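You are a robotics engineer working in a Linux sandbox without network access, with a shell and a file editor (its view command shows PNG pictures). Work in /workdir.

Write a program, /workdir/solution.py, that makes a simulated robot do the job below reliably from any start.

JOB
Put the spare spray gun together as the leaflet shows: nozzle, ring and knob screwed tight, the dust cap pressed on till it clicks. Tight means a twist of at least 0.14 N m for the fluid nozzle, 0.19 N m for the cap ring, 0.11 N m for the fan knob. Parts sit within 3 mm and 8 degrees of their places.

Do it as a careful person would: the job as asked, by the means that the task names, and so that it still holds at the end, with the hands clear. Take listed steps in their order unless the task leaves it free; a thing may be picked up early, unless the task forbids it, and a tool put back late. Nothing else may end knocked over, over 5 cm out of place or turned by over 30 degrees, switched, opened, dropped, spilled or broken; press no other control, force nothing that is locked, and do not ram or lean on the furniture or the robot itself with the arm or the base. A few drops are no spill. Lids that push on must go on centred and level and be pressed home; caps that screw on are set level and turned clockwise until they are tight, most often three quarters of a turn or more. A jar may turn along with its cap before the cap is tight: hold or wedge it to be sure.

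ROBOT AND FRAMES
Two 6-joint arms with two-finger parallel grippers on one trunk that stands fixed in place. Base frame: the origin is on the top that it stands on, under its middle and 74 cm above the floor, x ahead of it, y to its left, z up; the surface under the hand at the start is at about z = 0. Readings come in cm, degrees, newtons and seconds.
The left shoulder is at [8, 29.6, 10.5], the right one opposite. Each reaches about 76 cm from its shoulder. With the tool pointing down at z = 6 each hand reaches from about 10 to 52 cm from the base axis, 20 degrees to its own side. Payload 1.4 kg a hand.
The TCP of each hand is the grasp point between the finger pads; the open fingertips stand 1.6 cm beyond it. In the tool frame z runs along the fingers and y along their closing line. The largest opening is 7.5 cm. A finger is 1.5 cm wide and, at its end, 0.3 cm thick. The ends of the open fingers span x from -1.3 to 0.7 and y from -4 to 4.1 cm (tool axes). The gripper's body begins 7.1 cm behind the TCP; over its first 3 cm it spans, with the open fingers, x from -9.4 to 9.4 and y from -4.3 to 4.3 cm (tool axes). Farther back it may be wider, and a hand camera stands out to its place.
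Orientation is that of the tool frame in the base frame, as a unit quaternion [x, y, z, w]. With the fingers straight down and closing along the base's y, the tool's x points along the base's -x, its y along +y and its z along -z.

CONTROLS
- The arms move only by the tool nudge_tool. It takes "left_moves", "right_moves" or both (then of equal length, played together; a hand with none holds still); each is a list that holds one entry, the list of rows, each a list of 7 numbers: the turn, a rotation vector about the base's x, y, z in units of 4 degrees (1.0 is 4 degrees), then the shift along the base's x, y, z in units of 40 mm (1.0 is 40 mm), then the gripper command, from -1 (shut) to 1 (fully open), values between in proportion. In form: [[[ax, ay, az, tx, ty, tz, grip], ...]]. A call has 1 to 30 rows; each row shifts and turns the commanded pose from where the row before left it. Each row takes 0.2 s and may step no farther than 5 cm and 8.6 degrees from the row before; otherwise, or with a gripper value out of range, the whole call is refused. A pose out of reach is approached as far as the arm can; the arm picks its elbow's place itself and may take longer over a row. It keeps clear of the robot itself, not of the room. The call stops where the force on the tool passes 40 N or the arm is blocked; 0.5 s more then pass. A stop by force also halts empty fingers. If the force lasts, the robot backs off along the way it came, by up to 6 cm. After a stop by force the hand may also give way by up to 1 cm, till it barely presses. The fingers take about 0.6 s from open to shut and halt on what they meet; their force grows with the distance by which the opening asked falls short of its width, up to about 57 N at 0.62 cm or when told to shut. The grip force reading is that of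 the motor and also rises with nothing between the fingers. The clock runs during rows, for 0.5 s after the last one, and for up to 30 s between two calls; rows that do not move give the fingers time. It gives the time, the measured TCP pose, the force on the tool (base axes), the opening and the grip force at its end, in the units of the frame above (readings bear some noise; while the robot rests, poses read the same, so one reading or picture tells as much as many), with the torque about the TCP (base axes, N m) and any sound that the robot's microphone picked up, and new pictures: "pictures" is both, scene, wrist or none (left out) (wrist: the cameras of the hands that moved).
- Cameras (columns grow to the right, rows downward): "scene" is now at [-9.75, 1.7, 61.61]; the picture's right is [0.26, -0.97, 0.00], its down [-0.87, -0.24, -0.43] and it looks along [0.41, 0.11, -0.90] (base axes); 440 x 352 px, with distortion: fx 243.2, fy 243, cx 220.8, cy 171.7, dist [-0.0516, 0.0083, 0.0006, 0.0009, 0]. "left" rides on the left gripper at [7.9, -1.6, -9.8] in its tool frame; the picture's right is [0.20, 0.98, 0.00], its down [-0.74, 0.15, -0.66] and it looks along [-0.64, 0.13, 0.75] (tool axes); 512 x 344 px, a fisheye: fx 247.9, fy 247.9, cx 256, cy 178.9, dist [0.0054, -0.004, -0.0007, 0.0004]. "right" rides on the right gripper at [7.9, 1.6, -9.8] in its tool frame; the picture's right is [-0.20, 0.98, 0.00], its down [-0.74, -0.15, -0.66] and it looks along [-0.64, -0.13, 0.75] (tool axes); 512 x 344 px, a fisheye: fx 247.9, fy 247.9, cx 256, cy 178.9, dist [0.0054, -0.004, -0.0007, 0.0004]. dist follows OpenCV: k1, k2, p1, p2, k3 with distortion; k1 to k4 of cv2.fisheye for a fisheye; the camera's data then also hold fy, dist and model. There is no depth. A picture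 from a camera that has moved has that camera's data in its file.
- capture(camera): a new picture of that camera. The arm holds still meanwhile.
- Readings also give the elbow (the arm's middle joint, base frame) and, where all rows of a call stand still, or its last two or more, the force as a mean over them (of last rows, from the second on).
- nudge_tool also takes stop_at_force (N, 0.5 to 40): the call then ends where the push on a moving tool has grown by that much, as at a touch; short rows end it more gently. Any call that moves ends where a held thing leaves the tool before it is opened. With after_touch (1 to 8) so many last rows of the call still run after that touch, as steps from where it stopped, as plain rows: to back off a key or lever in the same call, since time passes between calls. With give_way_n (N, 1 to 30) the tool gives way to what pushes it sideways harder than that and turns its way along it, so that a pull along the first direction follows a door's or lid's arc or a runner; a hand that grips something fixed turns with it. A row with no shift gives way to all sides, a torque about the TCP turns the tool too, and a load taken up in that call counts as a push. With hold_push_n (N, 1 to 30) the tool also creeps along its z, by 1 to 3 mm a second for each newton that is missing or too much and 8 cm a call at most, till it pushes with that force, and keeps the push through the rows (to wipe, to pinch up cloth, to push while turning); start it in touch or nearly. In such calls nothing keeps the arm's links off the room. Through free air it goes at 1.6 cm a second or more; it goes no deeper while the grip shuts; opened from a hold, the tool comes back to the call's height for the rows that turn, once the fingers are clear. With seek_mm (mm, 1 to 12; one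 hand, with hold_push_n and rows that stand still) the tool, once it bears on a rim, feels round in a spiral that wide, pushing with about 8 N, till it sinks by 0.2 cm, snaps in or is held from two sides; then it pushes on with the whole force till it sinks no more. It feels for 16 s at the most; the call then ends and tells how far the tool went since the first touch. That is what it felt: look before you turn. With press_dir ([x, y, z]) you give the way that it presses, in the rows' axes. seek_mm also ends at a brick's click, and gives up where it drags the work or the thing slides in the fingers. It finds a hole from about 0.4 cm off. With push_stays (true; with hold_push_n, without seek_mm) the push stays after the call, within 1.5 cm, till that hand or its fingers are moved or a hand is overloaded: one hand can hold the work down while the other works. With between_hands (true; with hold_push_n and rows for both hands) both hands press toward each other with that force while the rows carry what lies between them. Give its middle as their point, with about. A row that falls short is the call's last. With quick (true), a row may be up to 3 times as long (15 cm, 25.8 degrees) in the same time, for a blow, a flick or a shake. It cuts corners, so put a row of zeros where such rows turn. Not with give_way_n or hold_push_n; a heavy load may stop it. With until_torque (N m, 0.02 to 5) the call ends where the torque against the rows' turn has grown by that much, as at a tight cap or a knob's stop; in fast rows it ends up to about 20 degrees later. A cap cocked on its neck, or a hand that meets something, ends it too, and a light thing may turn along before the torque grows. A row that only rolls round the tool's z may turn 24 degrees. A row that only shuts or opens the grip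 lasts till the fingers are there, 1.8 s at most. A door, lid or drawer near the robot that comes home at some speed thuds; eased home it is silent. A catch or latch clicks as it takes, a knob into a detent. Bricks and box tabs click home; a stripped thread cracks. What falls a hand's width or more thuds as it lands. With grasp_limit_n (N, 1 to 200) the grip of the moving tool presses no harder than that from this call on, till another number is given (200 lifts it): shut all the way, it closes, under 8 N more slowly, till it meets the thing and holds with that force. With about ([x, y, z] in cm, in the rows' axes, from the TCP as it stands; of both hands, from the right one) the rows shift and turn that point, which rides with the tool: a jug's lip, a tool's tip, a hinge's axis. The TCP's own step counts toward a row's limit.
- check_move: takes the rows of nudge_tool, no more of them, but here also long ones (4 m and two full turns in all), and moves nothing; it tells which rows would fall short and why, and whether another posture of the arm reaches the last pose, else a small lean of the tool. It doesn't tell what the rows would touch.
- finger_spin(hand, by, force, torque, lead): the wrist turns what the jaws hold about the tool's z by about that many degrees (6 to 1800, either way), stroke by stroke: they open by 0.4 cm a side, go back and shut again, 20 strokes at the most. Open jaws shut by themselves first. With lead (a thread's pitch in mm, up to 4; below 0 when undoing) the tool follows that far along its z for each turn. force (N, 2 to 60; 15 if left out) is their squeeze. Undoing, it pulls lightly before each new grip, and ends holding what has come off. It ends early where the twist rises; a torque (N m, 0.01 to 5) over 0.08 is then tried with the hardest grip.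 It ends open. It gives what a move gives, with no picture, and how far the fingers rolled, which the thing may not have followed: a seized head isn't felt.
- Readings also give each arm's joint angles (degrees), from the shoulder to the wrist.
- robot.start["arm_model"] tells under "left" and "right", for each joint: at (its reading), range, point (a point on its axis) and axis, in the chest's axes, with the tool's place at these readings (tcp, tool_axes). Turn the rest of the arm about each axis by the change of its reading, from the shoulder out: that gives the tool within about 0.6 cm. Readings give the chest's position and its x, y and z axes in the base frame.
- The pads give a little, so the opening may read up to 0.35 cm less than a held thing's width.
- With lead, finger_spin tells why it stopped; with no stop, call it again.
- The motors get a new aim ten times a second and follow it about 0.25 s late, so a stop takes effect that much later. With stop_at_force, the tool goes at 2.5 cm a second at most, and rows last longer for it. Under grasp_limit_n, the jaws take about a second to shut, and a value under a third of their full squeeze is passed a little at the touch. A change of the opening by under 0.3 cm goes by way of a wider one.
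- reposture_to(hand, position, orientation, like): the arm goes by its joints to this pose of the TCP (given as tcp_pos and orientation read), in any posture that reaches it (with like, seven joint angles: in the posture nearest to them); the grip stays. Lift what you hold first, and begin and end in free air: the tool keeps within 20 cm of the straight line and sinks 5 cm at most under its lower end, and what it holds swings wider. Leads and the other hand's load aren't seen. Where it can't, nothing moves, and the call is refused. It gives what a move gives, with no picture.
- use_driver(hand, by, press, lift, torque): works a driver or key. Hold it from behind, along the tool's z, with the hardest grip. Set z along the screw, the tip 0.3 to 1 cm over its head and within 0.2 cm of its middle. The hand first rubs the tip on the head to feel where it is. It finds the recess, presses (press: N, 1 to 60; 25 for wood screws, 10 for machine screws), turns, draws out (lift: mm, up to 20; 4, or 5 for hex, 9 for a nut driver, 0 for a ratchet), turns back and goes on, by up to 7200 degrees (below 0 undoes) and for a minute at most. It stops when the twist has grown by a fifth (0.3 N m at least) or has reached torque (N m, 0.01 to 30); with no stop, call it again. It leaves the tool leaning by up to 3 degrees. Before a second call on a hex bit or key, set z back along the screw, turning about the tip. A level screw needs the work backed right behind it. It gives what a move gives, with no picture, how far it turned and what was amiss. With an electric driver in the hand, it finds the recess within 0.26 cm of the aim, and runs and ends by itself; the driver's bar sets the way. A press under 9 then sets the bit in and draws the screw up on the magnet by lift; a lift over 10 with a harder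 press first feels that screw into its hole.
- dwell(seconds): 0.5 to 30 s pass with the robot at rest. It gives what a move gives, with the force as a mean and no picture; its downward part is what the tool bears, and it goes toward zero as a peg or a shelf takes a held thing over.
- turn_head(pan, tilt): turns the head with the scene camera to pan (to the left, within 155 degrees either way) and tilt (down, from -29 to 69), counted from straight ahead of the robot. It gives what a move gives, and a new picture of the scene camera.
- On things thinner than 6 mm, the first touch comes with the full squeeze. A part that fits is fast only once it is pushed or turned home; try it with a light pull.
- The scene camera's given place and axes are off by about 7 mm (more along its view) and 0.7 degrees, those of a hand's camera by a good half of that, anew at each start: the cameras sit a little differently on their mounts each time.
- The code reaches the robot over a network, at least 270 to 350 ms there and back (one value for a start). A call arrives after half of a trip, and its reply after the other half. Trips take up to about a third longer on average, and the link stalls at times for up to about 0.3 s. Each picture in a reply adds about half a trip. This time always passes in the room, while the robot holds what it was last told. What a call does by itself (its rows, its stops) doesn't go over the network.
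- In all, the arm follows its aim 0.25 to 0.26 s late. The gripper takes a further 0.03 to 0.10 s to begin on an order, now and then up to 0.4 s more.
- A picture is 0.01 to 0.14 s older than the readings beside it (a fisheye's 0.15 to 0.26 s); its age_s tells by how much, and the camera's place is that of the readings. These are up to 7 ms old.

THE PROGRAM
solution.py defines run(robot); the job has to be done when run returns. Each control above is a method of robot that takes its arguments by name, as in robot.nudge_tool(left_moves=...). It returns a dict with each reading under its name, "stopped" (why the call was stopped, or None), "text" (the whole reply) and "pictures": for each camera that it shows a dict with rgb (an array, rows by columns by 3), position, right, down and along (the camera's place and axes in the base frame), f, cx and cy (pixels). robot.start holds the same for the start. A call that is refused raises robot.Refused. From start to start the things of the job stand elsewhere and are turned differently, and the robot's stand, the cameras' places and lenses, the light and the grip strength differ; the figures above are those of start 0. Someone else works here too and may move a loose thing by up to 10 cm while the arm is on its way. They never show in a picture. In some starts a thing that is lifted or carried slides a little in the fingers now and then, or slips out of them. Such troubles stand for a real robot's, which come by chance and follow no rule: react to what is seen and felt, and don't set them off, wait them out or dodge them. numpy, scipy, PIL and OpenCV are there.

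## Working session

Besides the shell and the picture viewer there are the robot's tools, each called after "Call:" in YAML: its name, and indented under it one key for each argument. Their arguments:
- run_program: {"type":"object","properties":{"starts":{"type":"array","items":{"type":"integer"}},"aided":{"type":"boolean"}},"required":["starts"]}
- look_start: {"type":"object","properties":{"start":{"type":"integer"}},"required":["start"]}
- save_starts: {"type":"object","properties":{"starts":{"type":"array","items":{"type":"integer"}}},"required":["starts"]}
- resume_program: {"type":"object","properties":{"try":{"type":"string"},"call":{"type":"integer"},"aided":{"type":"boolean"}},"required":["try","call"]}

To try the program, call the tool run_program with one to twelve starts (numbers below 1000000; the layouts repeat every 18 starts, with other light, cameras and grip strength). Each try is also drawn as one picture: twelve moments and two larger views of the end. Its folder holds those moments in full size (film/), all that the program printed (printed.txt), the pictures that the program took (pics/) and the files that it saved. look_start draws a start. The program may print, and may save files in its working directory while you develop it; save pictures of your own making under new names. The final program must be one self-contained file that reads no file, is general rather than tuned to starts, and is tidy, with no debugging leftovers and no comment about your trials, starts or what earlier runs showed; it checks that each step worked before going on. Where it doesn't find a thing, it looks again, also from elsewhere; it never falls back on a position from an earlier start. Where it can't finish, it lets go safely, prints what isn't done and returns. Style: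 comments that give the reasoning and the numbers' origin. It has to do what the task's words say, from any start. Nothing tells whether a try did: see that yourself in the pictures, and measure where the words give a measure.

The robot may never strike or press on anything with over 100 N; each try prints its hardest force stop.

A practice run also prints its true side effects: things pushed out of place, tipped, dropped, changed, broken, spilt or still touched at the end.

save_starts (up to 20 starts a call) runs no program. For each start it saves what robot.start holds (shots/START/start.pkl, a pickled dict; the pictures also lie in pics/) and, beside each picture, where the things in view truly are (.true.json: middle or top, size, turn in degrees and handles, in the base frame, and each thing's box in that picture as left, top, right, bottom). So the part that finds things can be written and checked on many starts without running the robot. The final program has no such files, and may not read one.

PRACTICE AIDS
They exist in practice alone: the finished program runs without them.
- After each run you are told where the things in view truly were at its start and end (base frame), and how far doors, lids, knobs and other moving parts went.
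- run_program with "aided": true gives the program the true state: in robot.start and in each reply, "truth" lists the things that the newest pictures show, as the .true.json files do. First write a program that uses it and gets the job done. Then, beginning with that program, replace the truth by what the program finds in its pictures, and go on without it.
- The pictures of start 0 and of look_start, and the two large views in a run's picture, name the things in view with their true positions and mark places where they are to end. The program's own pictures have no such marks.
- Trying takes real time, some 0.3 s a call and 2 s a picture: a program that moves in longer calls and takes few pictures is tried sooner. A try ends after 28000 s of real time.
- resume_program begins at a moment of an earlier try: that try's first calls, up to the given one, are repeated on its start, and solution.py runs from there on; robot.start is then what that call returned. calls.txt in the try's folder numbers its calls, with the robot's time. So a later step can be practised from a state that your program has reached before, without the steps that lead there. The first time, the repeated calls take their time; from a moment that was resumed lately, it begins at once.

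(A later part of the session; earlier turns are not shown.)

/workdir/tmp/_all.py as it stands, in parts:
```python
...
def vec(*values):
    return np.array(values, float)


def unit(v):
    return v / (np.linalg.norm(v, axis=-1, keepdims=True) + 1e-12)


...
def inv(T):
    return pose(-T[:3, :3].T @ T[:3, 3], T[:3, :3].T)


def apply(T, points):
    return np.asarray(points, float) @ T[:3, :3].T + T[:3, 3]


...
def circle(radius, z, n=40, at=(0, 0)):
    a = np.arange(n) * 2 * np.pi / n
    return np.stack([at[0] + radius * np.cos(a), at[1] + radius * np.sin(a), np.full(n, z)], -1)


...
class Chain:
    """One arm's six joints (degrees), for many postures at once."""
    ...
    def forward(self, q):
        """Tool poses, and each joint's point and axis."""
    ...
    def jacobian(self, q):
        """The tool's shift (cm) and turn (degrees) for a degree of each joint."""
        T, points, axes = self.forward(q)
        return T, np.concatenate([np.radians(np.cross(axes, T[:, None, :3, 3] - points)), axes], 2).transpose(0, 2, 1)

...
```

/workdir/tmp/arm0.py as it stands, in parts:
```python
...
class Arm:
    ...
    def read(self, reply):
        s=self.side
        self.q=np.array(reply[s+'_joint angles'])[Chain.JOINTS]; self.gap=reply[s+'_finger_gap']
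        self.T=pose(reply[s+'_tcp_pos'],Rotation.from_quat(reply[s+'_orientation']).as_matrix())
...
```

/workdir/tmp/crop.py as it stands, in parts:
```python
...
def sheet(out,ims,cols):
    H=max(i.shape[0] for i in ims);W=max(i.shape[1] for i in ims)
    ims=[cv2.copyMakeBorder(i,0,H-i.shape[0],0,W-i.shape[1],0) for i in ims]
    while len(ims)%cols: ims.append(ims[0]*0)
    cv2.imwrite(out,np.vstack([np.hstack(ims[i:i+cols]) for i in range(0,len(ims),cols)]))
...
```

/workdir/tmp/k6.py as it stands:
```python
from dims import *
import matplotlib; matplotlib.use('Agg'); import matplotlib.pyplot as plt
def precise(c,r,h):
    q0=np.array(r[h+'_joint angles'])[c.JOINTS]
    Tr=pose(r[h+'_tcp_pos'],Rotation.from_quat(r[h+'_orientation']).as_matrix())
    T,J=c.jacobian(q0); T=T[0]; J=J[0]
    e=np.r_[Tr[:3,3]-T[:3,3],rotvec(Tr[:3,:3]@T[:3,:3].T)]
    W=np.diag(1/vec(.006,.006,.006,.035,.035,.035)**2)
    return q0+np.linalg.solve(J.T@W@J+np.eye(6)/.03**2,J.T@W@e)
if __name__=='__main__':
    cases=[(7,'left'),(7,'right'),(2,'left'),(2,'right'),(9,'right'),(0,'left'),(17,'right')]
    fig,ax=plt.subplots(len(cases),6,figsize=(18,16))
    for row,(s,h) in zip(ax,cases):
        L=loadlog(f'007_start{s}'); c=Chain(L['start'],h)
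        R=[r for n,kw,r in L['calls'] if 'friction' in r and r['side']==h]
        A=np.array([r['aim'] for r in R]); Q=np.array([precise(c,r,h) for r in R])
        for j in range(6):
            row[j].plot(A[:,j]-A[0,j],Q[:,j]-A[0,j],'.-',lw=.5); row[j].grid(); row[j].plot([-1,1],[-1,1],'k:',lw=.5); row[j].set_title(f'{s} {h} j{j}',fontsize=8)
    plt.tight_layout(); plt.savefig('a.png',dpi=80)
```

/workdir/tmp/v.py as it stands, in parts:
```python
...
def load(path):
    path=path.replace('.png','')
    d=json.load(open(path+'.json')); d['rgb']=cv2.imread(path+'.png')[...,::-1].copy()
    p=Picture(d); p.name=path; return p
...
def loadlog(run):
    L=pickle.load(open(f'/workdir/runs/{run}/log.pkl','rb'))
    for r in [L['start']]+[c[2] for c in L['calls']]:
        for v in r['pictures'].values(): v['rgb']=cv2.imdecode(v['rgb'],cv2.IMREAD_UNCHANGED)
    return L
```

View /workdir/tmp/a.png

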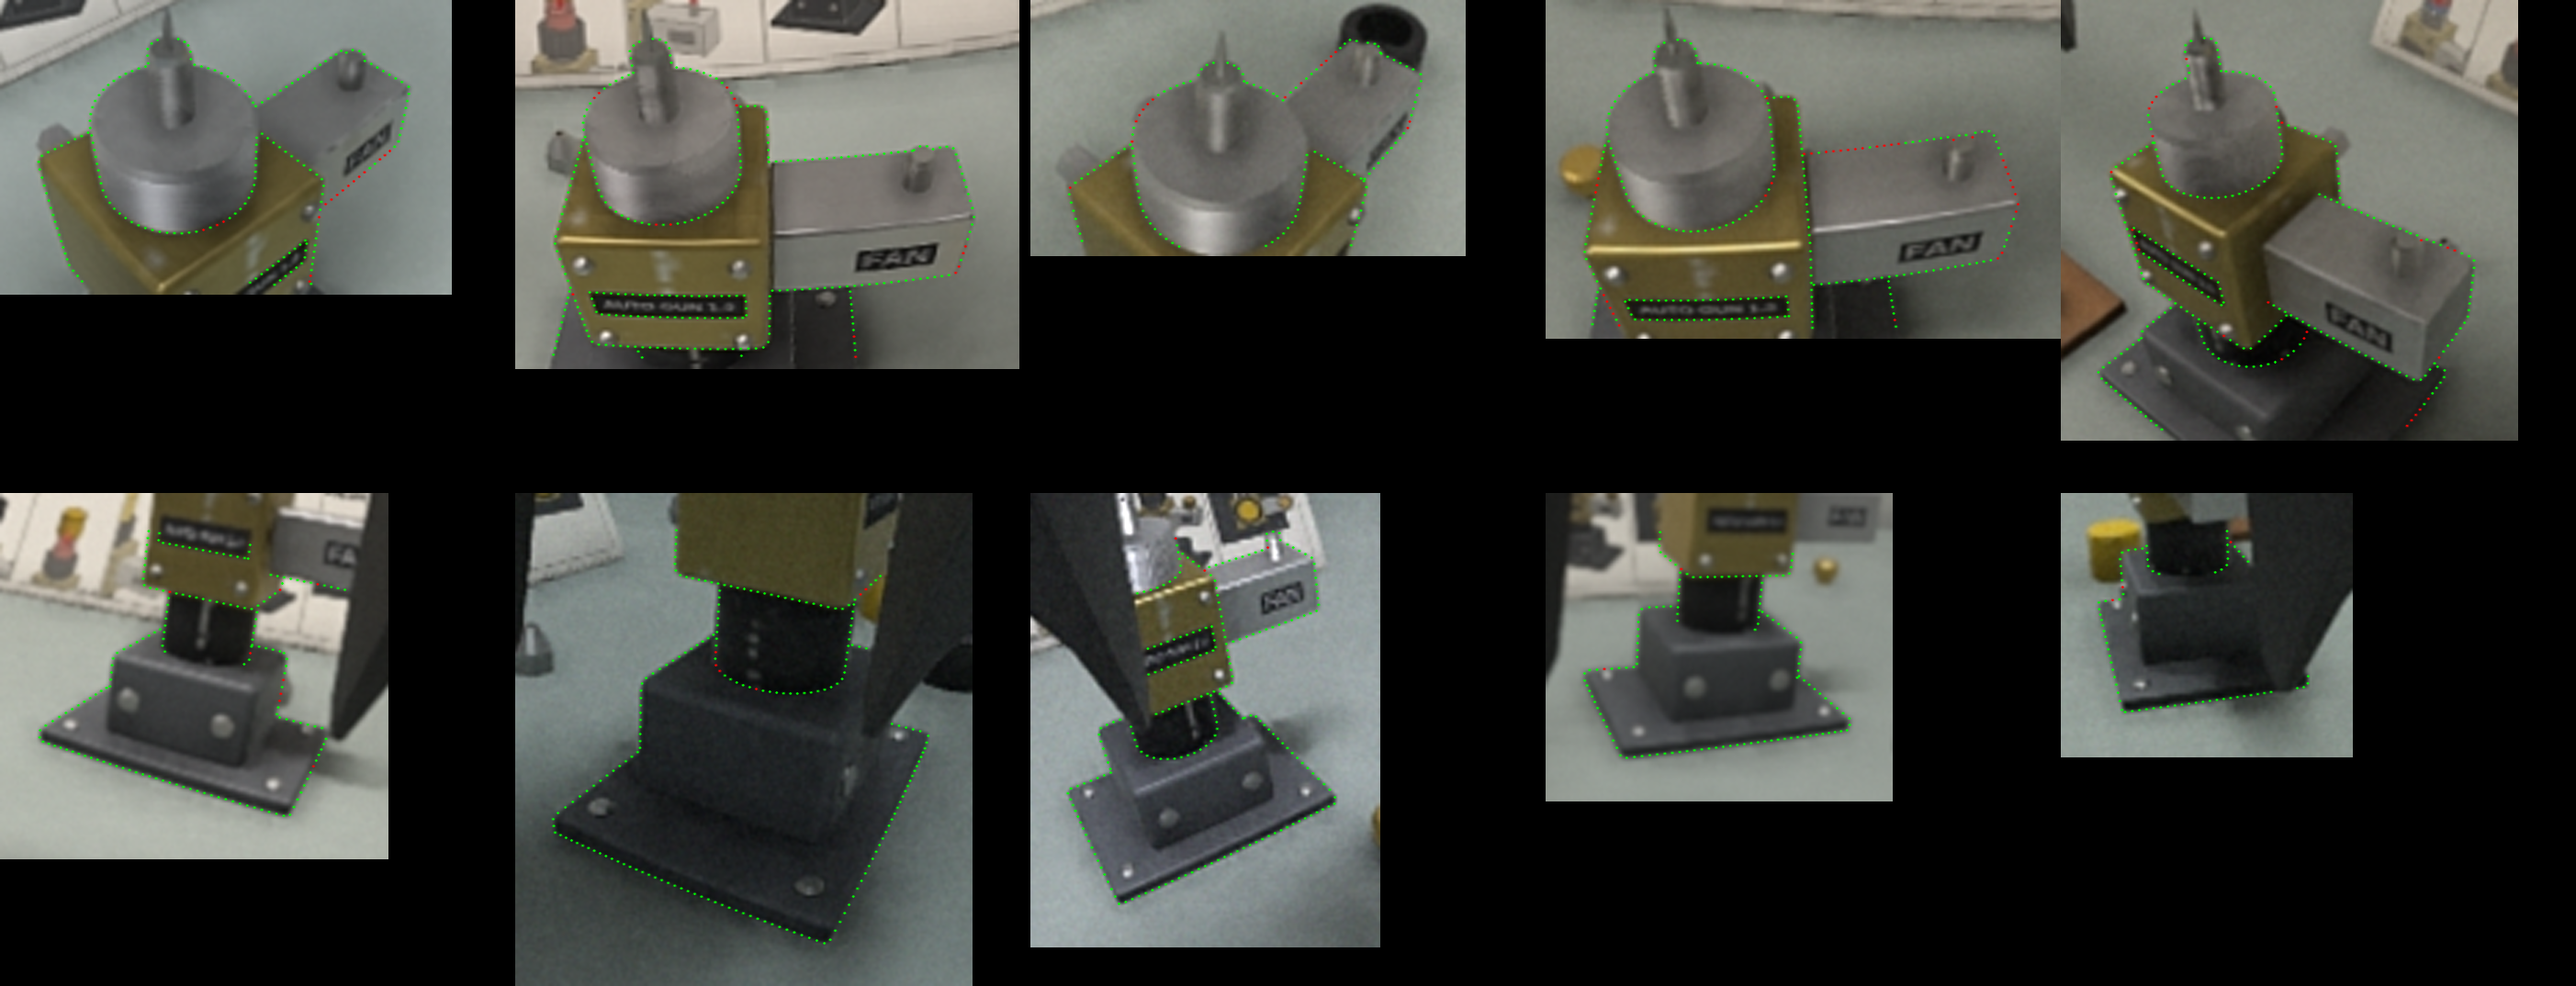

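```bash
cd /workdir/tmp; cat >> v.py <<'EOF'
COLS=[(200,60,0),(0,0,220),(0,150,0),(160,0,160),(0,150,200),(80,80,80)]
def plot(series,title='',size=(260,200),lim=None):
    im=np.full((size[1],size[0],3),255,np.uint8); A=np.vstack([np.c_[x,y] for x,y in series])
    lo,hi=(A.min(0),A.max(0)) if lim is None else map(np.array,lim); pad=(hi-lo)*.06+1e-6; lo=lo-pad; hi=hi+pad
    f=lambda p:((np.array(p,float)-lo)/(hi-lo)*size*(1,-1)+(0,size[1])).astype(int)
    for k in (0,1):
        st=10**np.floor(np.log10((hi-lo)[k]/2.5)); st*=5 if (hi-lo)[k]/st>15 else 2 if (hi-lo)[k]/st>8 else 1
        for t in np.arange(np.ceil(lo[k]/st)*st,hi[k],st):
            a,b=(f((t,lo[1])),f((t,hi[1]))) if k==0 else (f((lo[0],t)),f((hi[0],t)))
            cv2.line(im,tuple(a),tuple(b),(225,225,225),1); cv2.putText(im,f'{t:.3g}' if abs(t)>1e-9 else '0',tuple(a+(2,-2)),0,.3,(90,90,90),1)
    for (x,y),c in zip(series,COLS*9):
        P=f(np.c_[x,y]); cv2.polylines(im,[P.reshape(-1,1,2)],False,c,1,cv2.LINE_AA)
        for p in P: cv2.circle(im,tuple(p),2,c,-1)
    cv2.putText(im,title,(30,12),0,.4,(0,0,0),1); return cv2.copyMakeBorder(im,1,1,1,1,0)
EOF
python - <<'EOF'
s=open('k6.py').read()
s=s.replace("import matplotlib; matplotlib.use('Agg'); import matplotlib.pyplot as plt\n","")
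s=s[:s.index("    fig,ax")]+"""    ims=[]
    for s,h in cases[:5]:
        L=loadlog(f'007_start{s}'); c=Chain(L['start'],h)
        R=[r for n,kw,r in L['calls'] if 'friction' in r and r['side']==h]
        A=np.array([r['aim'] for r in R]); Q=np.array([precise(c,r,h) for r in R])
        for j in range(6): ims.append(plot([(A[:,j]-A[0,j],Q[:,j]-A[0,j])],f'{s} {h} j{j}'))
    sheet('a.png',ims,6)
"""
open('k6.py','w').write(s)
EOF
python k6.py
```

```text
(no output)
```

View /workdir/tmp/a.png

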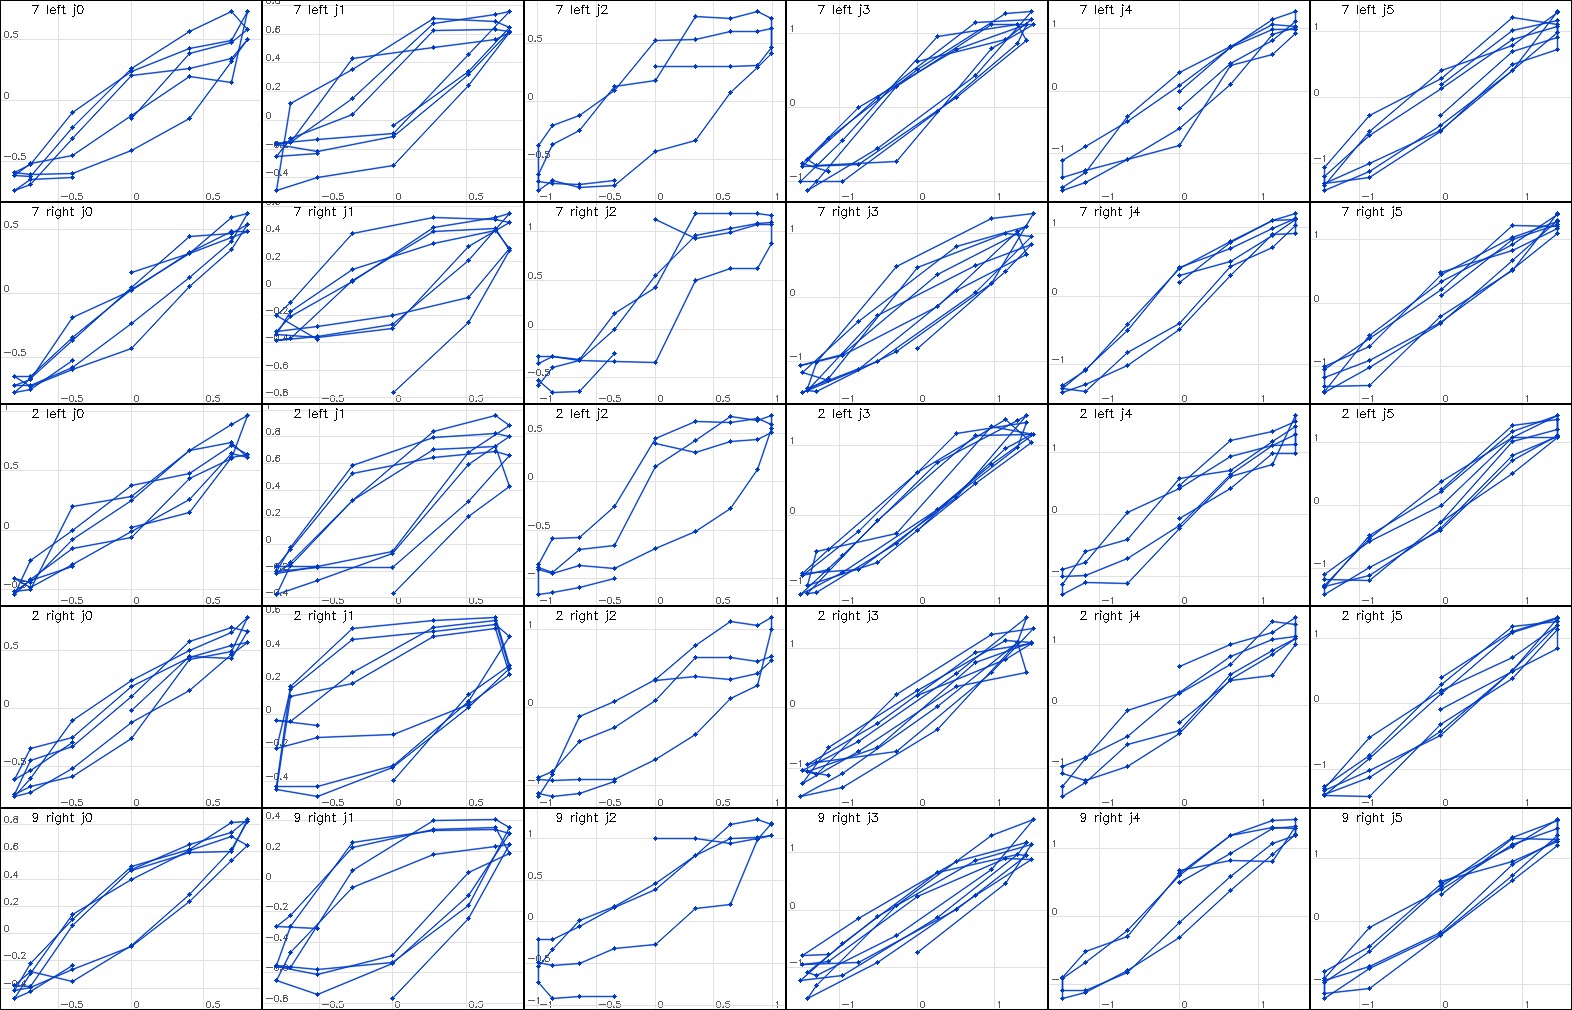

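```bash
cd /workdir/tmp; cat > k7.py <<'EOF'
from k6 import *
ims=[]
cases=[(7,'left'),(7,'right'),(2,'left'),(9,'right')]
D=vec(.22,.42,.5,.35,.3,.33)
for s,h in cases:
    L=loadlog(f'007_start{s}'); c=Chain(L['start'],h)
    R=[r for n,kw,r in L['calls'] if 'friction' in r and r['side']==h]
    A=np.array([r['aim'] for r in R]); Q=np.array([precise(c,r,h) for r in R]); t=np.array([r['time_s'] for r in R])
    for j in range(6):
        dq=np.r_[0,np.diff(Q[:,j])]; m=np.abs(dq)>.1
        cen=(A-Q)[:,j]-np.sign(dq)*D[j]
        ims.append(plot([(t[m]-t[0],cen[m])],f'{s} {h} j{j}',lim=((0,t[-1]-t[0]),(-.5,.5))))
    if s==7 and h=='left':
        for a,q,r in zip(A,Q,R): print(a-A[0],q-A[0],r[h+'_ft_force'],r[h+'_moment'])
sheet('a.png',ims,6)
EOF
python k7.py
```

```text
/workdir/tmp/v.py:39: RuntimeWarning: invalid value encountered in log10
  st=10**np.floor(np.log10((hi-lo)[k]/2.5)); st*=5 if (hi-lo)[k]/st>15 else 2 if (hi-lo)[k]/st>8 else 1
Traceback (most recent call last):
  File "/workdir/tmp/k7.py", line 12, in <module>
    ims.append(plot([(t[m]-t[0],cen[m])],f'{s} {h} j{j}',lim=((0,t[-1]-t[0]),(-.5,.5))))
               ~~~~^^^^^^^^^^^^^^^^^^^^^^^^^^^^^^^^^^^^^^^^^^^^^^^^^^^^^^^^^^^^^^^^^^^^
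  File "/workdir/tmp/v.py", line 40, in plot
    for t in np.arange(np.ceil(lo[k]/st)*st,hi[k],st):
             ~~~~~~~~~^^^^^^^^^^^^^^^^^^^^^^^^^^^^^^^
ValueError: arange: cannot compute length
```

View /workdir/tmp/a.png

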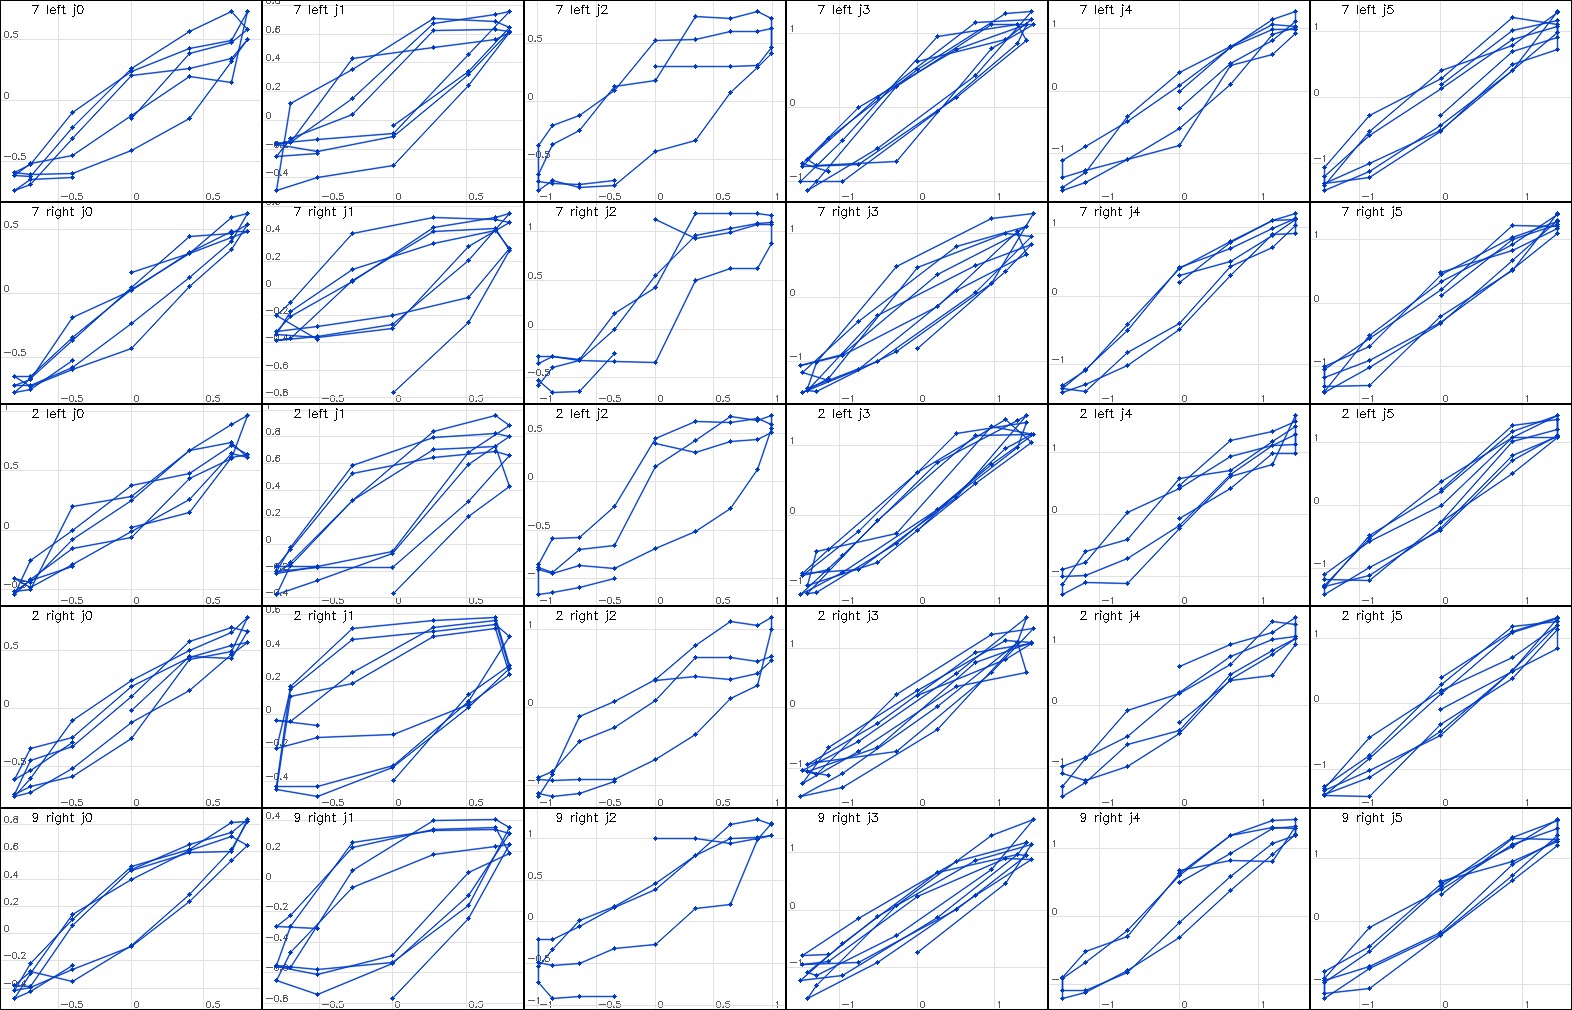

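```bash
cd /workdir/tmp; sed -i 's/lim=((0,t\[-1\]-t\[0\]),(-.5,.5))/lim=((0,-.5),(t[-1]-t[0],.5))/' k7.py; python k7.py | head -14
```

```text
[0. 0. 0. 0. 0. 0.] [-0.15 -0.03  0.3   0.62 -0.28 -0.27] [0.2, 2.2, -1.8] [0.01, 0.08, -0.03]
[0.4  0.51 0.34 1.15 0.65 0.88] [0.38 0.34 0.3  0.92 0.44 0.71] [-0.1, 0.2, -0.6] [-0.07, -0.02, 0.0]
[0.69 0.79 0.64 1.48 1.17 1.43] [0.47 0.65 0.3  1.19 0.82 0.92] [0.8, 0.5, 0.1] [-0.07, -0.01, -0.06]
[0.8  0.69 0.87 0.75 1.46 1.43] [0.58 0.69 0.31 1.15 1.11 1.12] [1.9, -0.1, 1.5] [-0.02, 0.03, -0.05]
[ 0.69  0.27  0.98 -0.51  1.46  0.88] [0.72 0.71 0.46 0.13 1.28 1.22] [0.9, 1.1, 0.2] [0.0, 0.05, -0.05]
[ 0.4  -0.27  0.98 -1.41  1.17  0.  ] [ 0.56  0.36  0.63 -0.7   1.16  0.29] [1.1, -0.5, 1.3] [0.02, 0.03, 0.01]
[ 0.   -0.69  0.87 -1.3   0.65 -0.88] [ 0.26  0.12  0.6  -0.77  0.7  -0.26] [0.1, -0.5, -0.9] [0.03, 0.01, 0.03]
[-0.4  -0.79  0.64 -0.26  0.   -1.43] [-0.22 -0.49  0.61 -0.73  0.1  -1.06] [0.1, -2.2, 1.1] [-0.01, 0.01, 0.04]
[-0.69 -0.51  0.34  0.96 -0.65 -1.43] [-0.62 -0.4   0.54  0.8  -0.49 -1.4 ] [-2.6, 0.9, -2.9] [-0.01, -0.08, 0.04]
[-0.8   0.    0.    1.5  -1.17 -0.88] [-0.61 -0.32  0.52  1.12 -0.89 -1.12] [-1.7, 1.7, -2.4] [-0.01, -0.04, 0.0]
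[-0.69  0.51 -0.34  0.96 -1.46 -0.  ] [-0.52  0.25  0.1   1.13 -1.11 -0.42] [-1.1, 2.3, -2.6] [0.04, -0.07, 0.0]
[-0.4   0.79 -0.64 -0.26 -1.46  0.88] [-0.45  0.61 -0.13  0.29 -1.39  0.41] [-1.1, 1.1, -2.2] [0.08, 0.01, 0.01]
[ 0.    0.69 -0.87 -1.3  -1.17  1.43] [-0.12  0.56 -0.21 -0.99 -1.28  1.31] [1.0, 2.1, -1.9] [0.07, 0.02, -0.04]
[ 0.4   0.27 -0.98 -1.41 -0.65  1.43] [ 0.19  0.51 -0.38 -1.12 -1.1   1.29] [0.2, 1.2, -2.0] [0.02, 0.02, -0.06]
```

View /workdir/tmp/a.png

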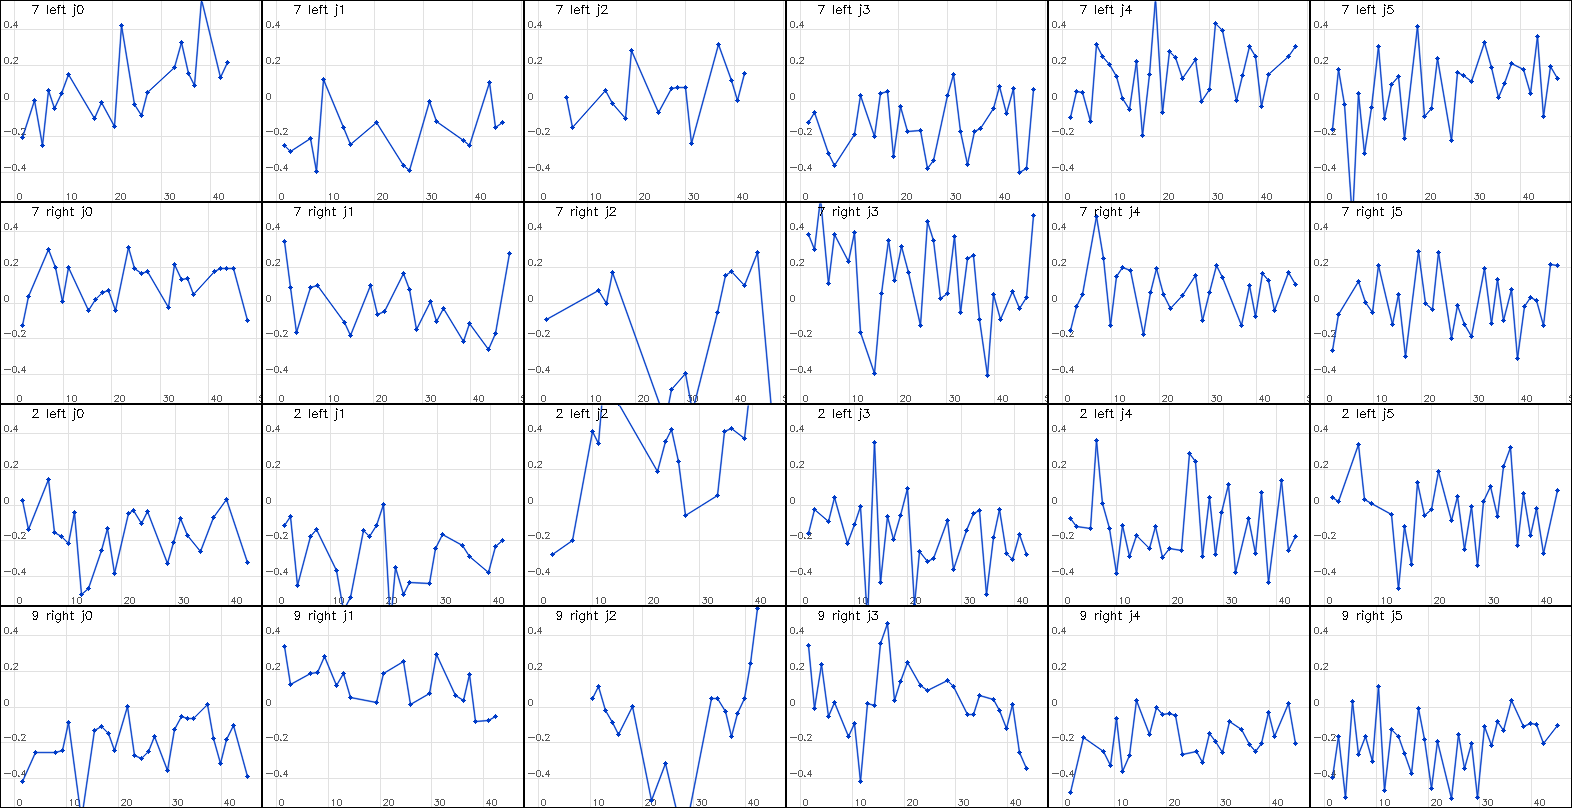

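```bash
cd /workdir/tmp; P=../runs/005_start7/pics; python crop.py a.png 4 5 $P/076_left.png:165,205,245,275 $P/076_left.png:270,205,350,275 $P/083_left.png:202,190,282,260 $P/087_right.png:227,205,307,285 $P/094_right.png:227,215,307,285 $P/099_right.png:228,200,324,296 $P/103_right.png:237,210,317,296 $P/089_right.png:236,260,316,335 && echo ok
```

```text
ok
```

View /workdir/tmp/a.png

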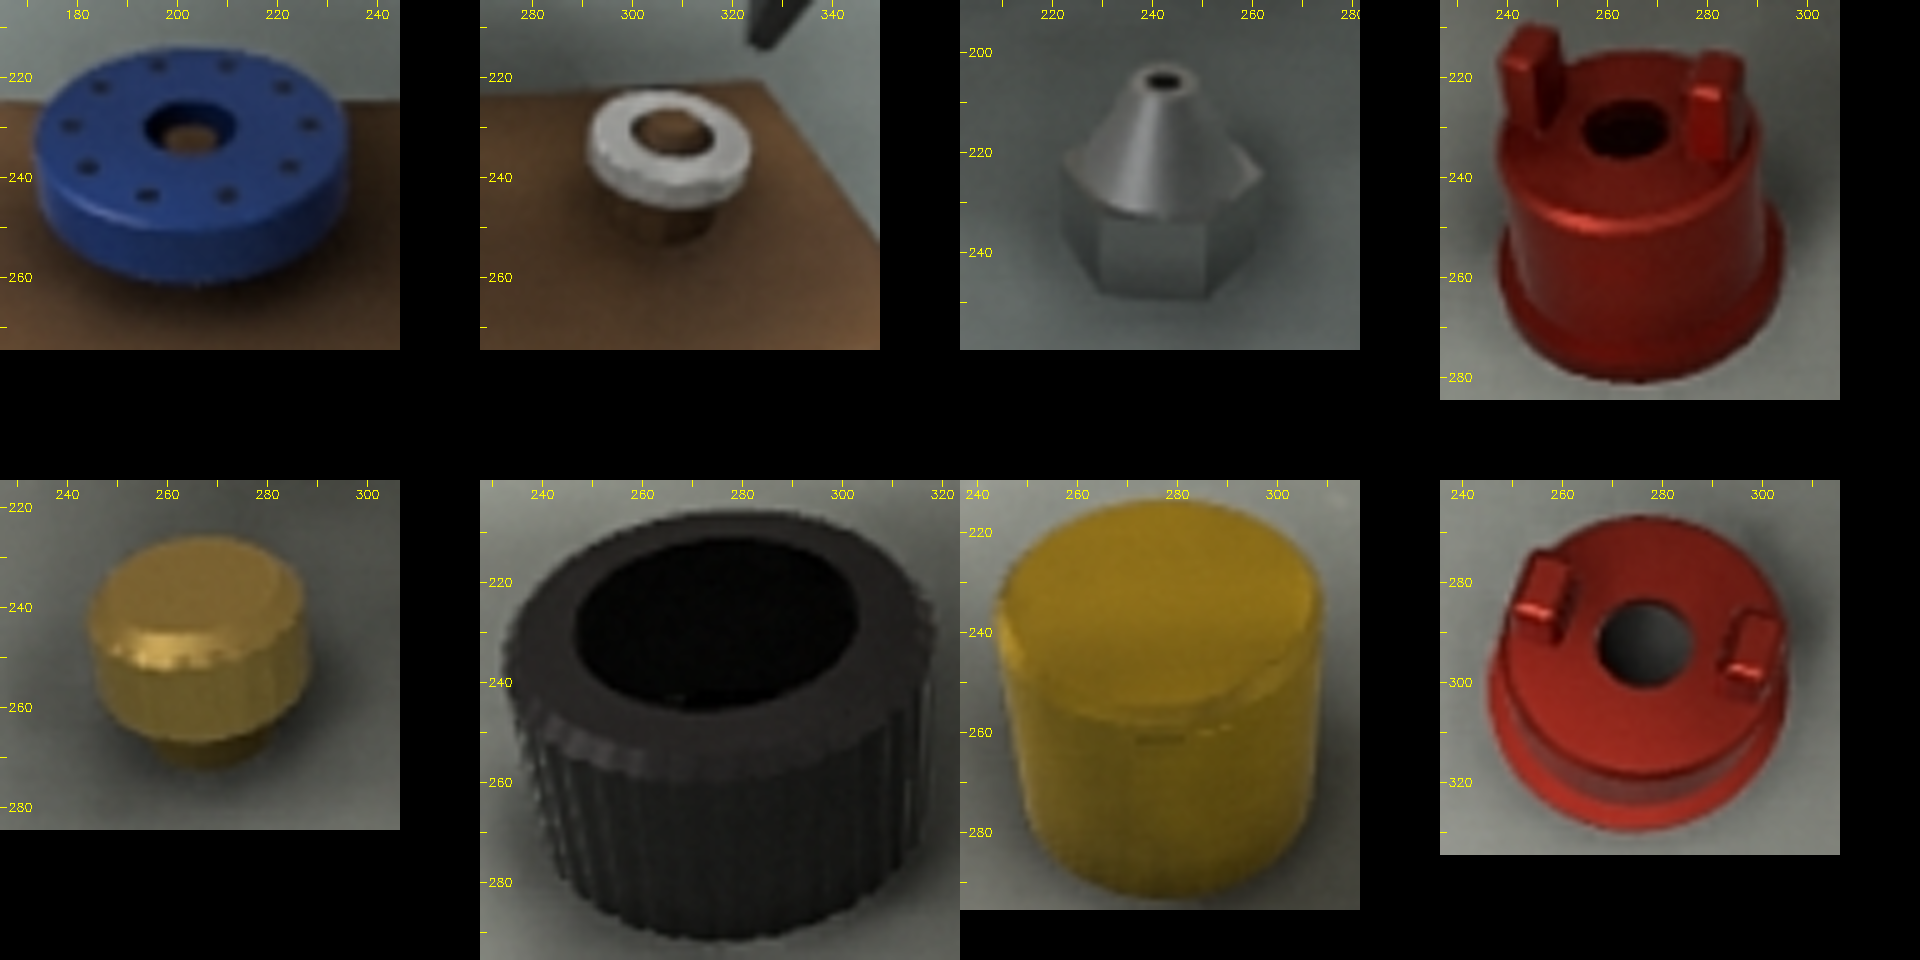

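```bash
cd /workdir/tmp; cat > k8.py <<'EOF'
from k6 import *
O=pickle.load(open('k2.pkl','rb')); PV=vec(0,0,12); ims=[]
for s,h in [(7,'left'),(7,'right'),(2,'left'),(2,'right'),(9,'left'),(9,'right'),(0,'left'),(17,'right')]:
    L=loadlog(f'007_start{s}'); c=Chain(L['start'],h)
    R=[(i,r) for i,(n,kw,r) in enumerate(L['calls']) if 'friction' in r and r['side']==h]
    Q=np.array([precise(c,r,h) for i,r in R])
    oo={o['i']:o for o in O if o['s']==s and o['h']==h and o['fr'] is not None}
    # lateral position of the gun in the picture against the joints
    M=inv(oo[R[0][0]]['tool']); P=[];K=[]
    for k,(i,r) in enumerate(R):
        if i in oo: P.append(apply(c.forward(Q[k])[0][0]@M@oo[i]['T'],(0,0,14))); K.append(k)
    P=np.array(P); d=P.mean(0)-c.base; t=unit(np.cross(Z,d)); e=np.degrees((P-P.mean(0))@t/np.hypot(*d[:2]))
    out=[]
    for b in (.1,.15,.2,.25,.3):
        link=Q[0,0]; lag=[]
        for q in Q[:,0]: link=np.clip(link,q-b,q+b); lag.append(link-q)
        lag=np.array(lag)[K]; out.append(np.std((e-lag)[1:]))
    print(s,h,np.std(e).round(3),np.round(out,3),'z rms',P[:,2].std().round(3),'radial',((P-P.mean(0))@unit(d*(1,1,0))).std().round(3))
    print('   e',e,'\n   dq',(Q[K,0]-Q[np.array(K)-1,0]))
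EOF
python k8.py
```

```text
7 left 0.139 [0.07 0.08 0.11 0.15 0.19] z rms 0.034 radial 0.022
   e [-0.13 -0.05  0.15  0.09 -0.25 -0.04  0.17  0.09 -0.11 -0.15  0.22  0.02] 
   dq [ 0.48  0.1  -0.3   0.01  0.32  0.58 -0.18 -0.07  0.19  0.18 -0.06 -0.05]
7 right 0.148 [0.24 0.28 0.32 0.35 0.36] z rms 0.044 radial 0.052
   e [-0.06  0.07 -0.13 -0.03  0.13  0.05 -0.21  0.09  0.31  0.12 -0.17 -0.17] 
   dq [ 0.69  0.04 -0.3  -0.05  0.34  0.22 -0.28  0.    0.16  0.2  -0.4  -0.11]
2 left 0.156 [0.1  0.1  0.12 0.15 0.19] z rms 0.025 radial 0.038
   e [-0.11 -0.15  0.15  0.02 -0.18  0.05  0.14  0.04 -0.27 -0.08  0.29  0.11] 
   dq [ 0.32  0.02 -0.1  -0.28  0.09  0.36 -0.42  0.04  0.28 -0.03 -0.38 -0.01]
2 right 0.156 [0.26 0.3  0.35 0.39 0.42] z rms 0.027 radial 0.032
   e [ 0.11  0.17 -0.18 -0.11  0.13  0.08 -0.18 -0.05  0.24  0.15 -0.17 -0.2 ] 
   dq [ 0.28  0.24 -0.48 -0.3   0.33  0.3  -0.26 -0.15  0.4   0.1  -0.25 -0.27]
9 left 0.111 [0.06 0.08 0.13 0.17 0.2 ] z rms 0.036 radial 0.046
   e [ 0.07  0.05  0.1  -0.05 -0.17 -0.1   0.08  0.07 -0.16 -0.12  0.19  0.03] 
   dq [ 0.97 -0.08 -0.07 -0.41  0.32  0.17 -0.24 -0.09  0.29  0.05 -0.24 -0.55]
9 right 0.162 [0.26 0.31 0.32 0.33 0.35] z rms 0.031 radial 0.03
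   e [-0.06  0.18 -0.14  0.03  0.16  0.08 -0.19 -0.12  0.3   0.13 -0.13 -0.23] 
   dq [ 0.7   0.24 -0.18  0.    0.27  0.21 -0.12 -0.2   0.17  0.11 -0.21 -0.18]
0 left 0.157 [0.1  0.12 0.15 0.19 0.23] z rms 0.017 radial 0.029
   e [-0.11  0.03  0.12  0.12 -0.36 -0.11  0.18  0.06 -0.05 -0.16  0.22  0.05] 
   dq [ 0.36  0.02 -0.09 -0.17  0.15  0.01 -0.45 -0.11  0.41  0.03 -0.54 -0.19]
17 right 0.151 [0.25 0.29 0.33 0.36 0.39] z rms 0.019 radial 0.027
   e [ 0.11  0.15 -0.11 -0.08  0.05  0.14 -0.21 -0.06  0.27  0.11 -0.18 -0.19] 
   dq [ 0.22  0.22 -0.25 -0.22  0.5   0.33 -0.17 -0.09  0.41  0.04 -0.16 -0.35]
```

```bash
cd /workdir/tmp; cat > k9.py <<'EOF'
from k6 import *
ims=[]
for s,h in [(7,'left'),(2,'right')]:
    L=loadlog(f'007_start{s}'); c=Chain(L['start'],h)
    R=[r for n,kw,r in L['calls'] if 'friction' in r and r['side']==h]
    A=np.array([r['aim'] for r in R]); Q=np.array([precise(c,r,h) for r in R])
    J=c.jacobian(Q)[1]; J[:,:3]*=np.degrees(1)/100
    W=np.array([r[h+'_ft_force']+r[h+'_moment'] for r in R]); tau=-np.einsum('nij,ni->nj',J,W)
    for j in range(6): ims.append(plot([((A-Q)[:,j],tau[:,j])],f'{s} {h} j{j} tau vs aim-q'))
    for j in range(6): ims.append(plot([(Q[:,j]-Q[0,j],tau[:,j])],f'{s} {h} j{j} tau vs q'))
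    print([np.polyfit((A-Q)[:,j],tau[:,j],1).round(2) for j in range(6)])
sheet('a.png',ims,6)
EOF
python k9.py
```

```text
[array([ 0.5 , -0.02]), array([-0.05, -0.19]), array([ 1.45, -0.27]), array([ 0.01, -0.12]), array([ 0.01, -0.01]), array([ 0.05, -0.01])]
[array([0.78, 0.04]), array([-0.09, -0.11]), array([ 1.58, -0.21]), array([-0.06, -0.02]), array([ 0.06, -0.02]), array([0.02, 0.  ])]
```

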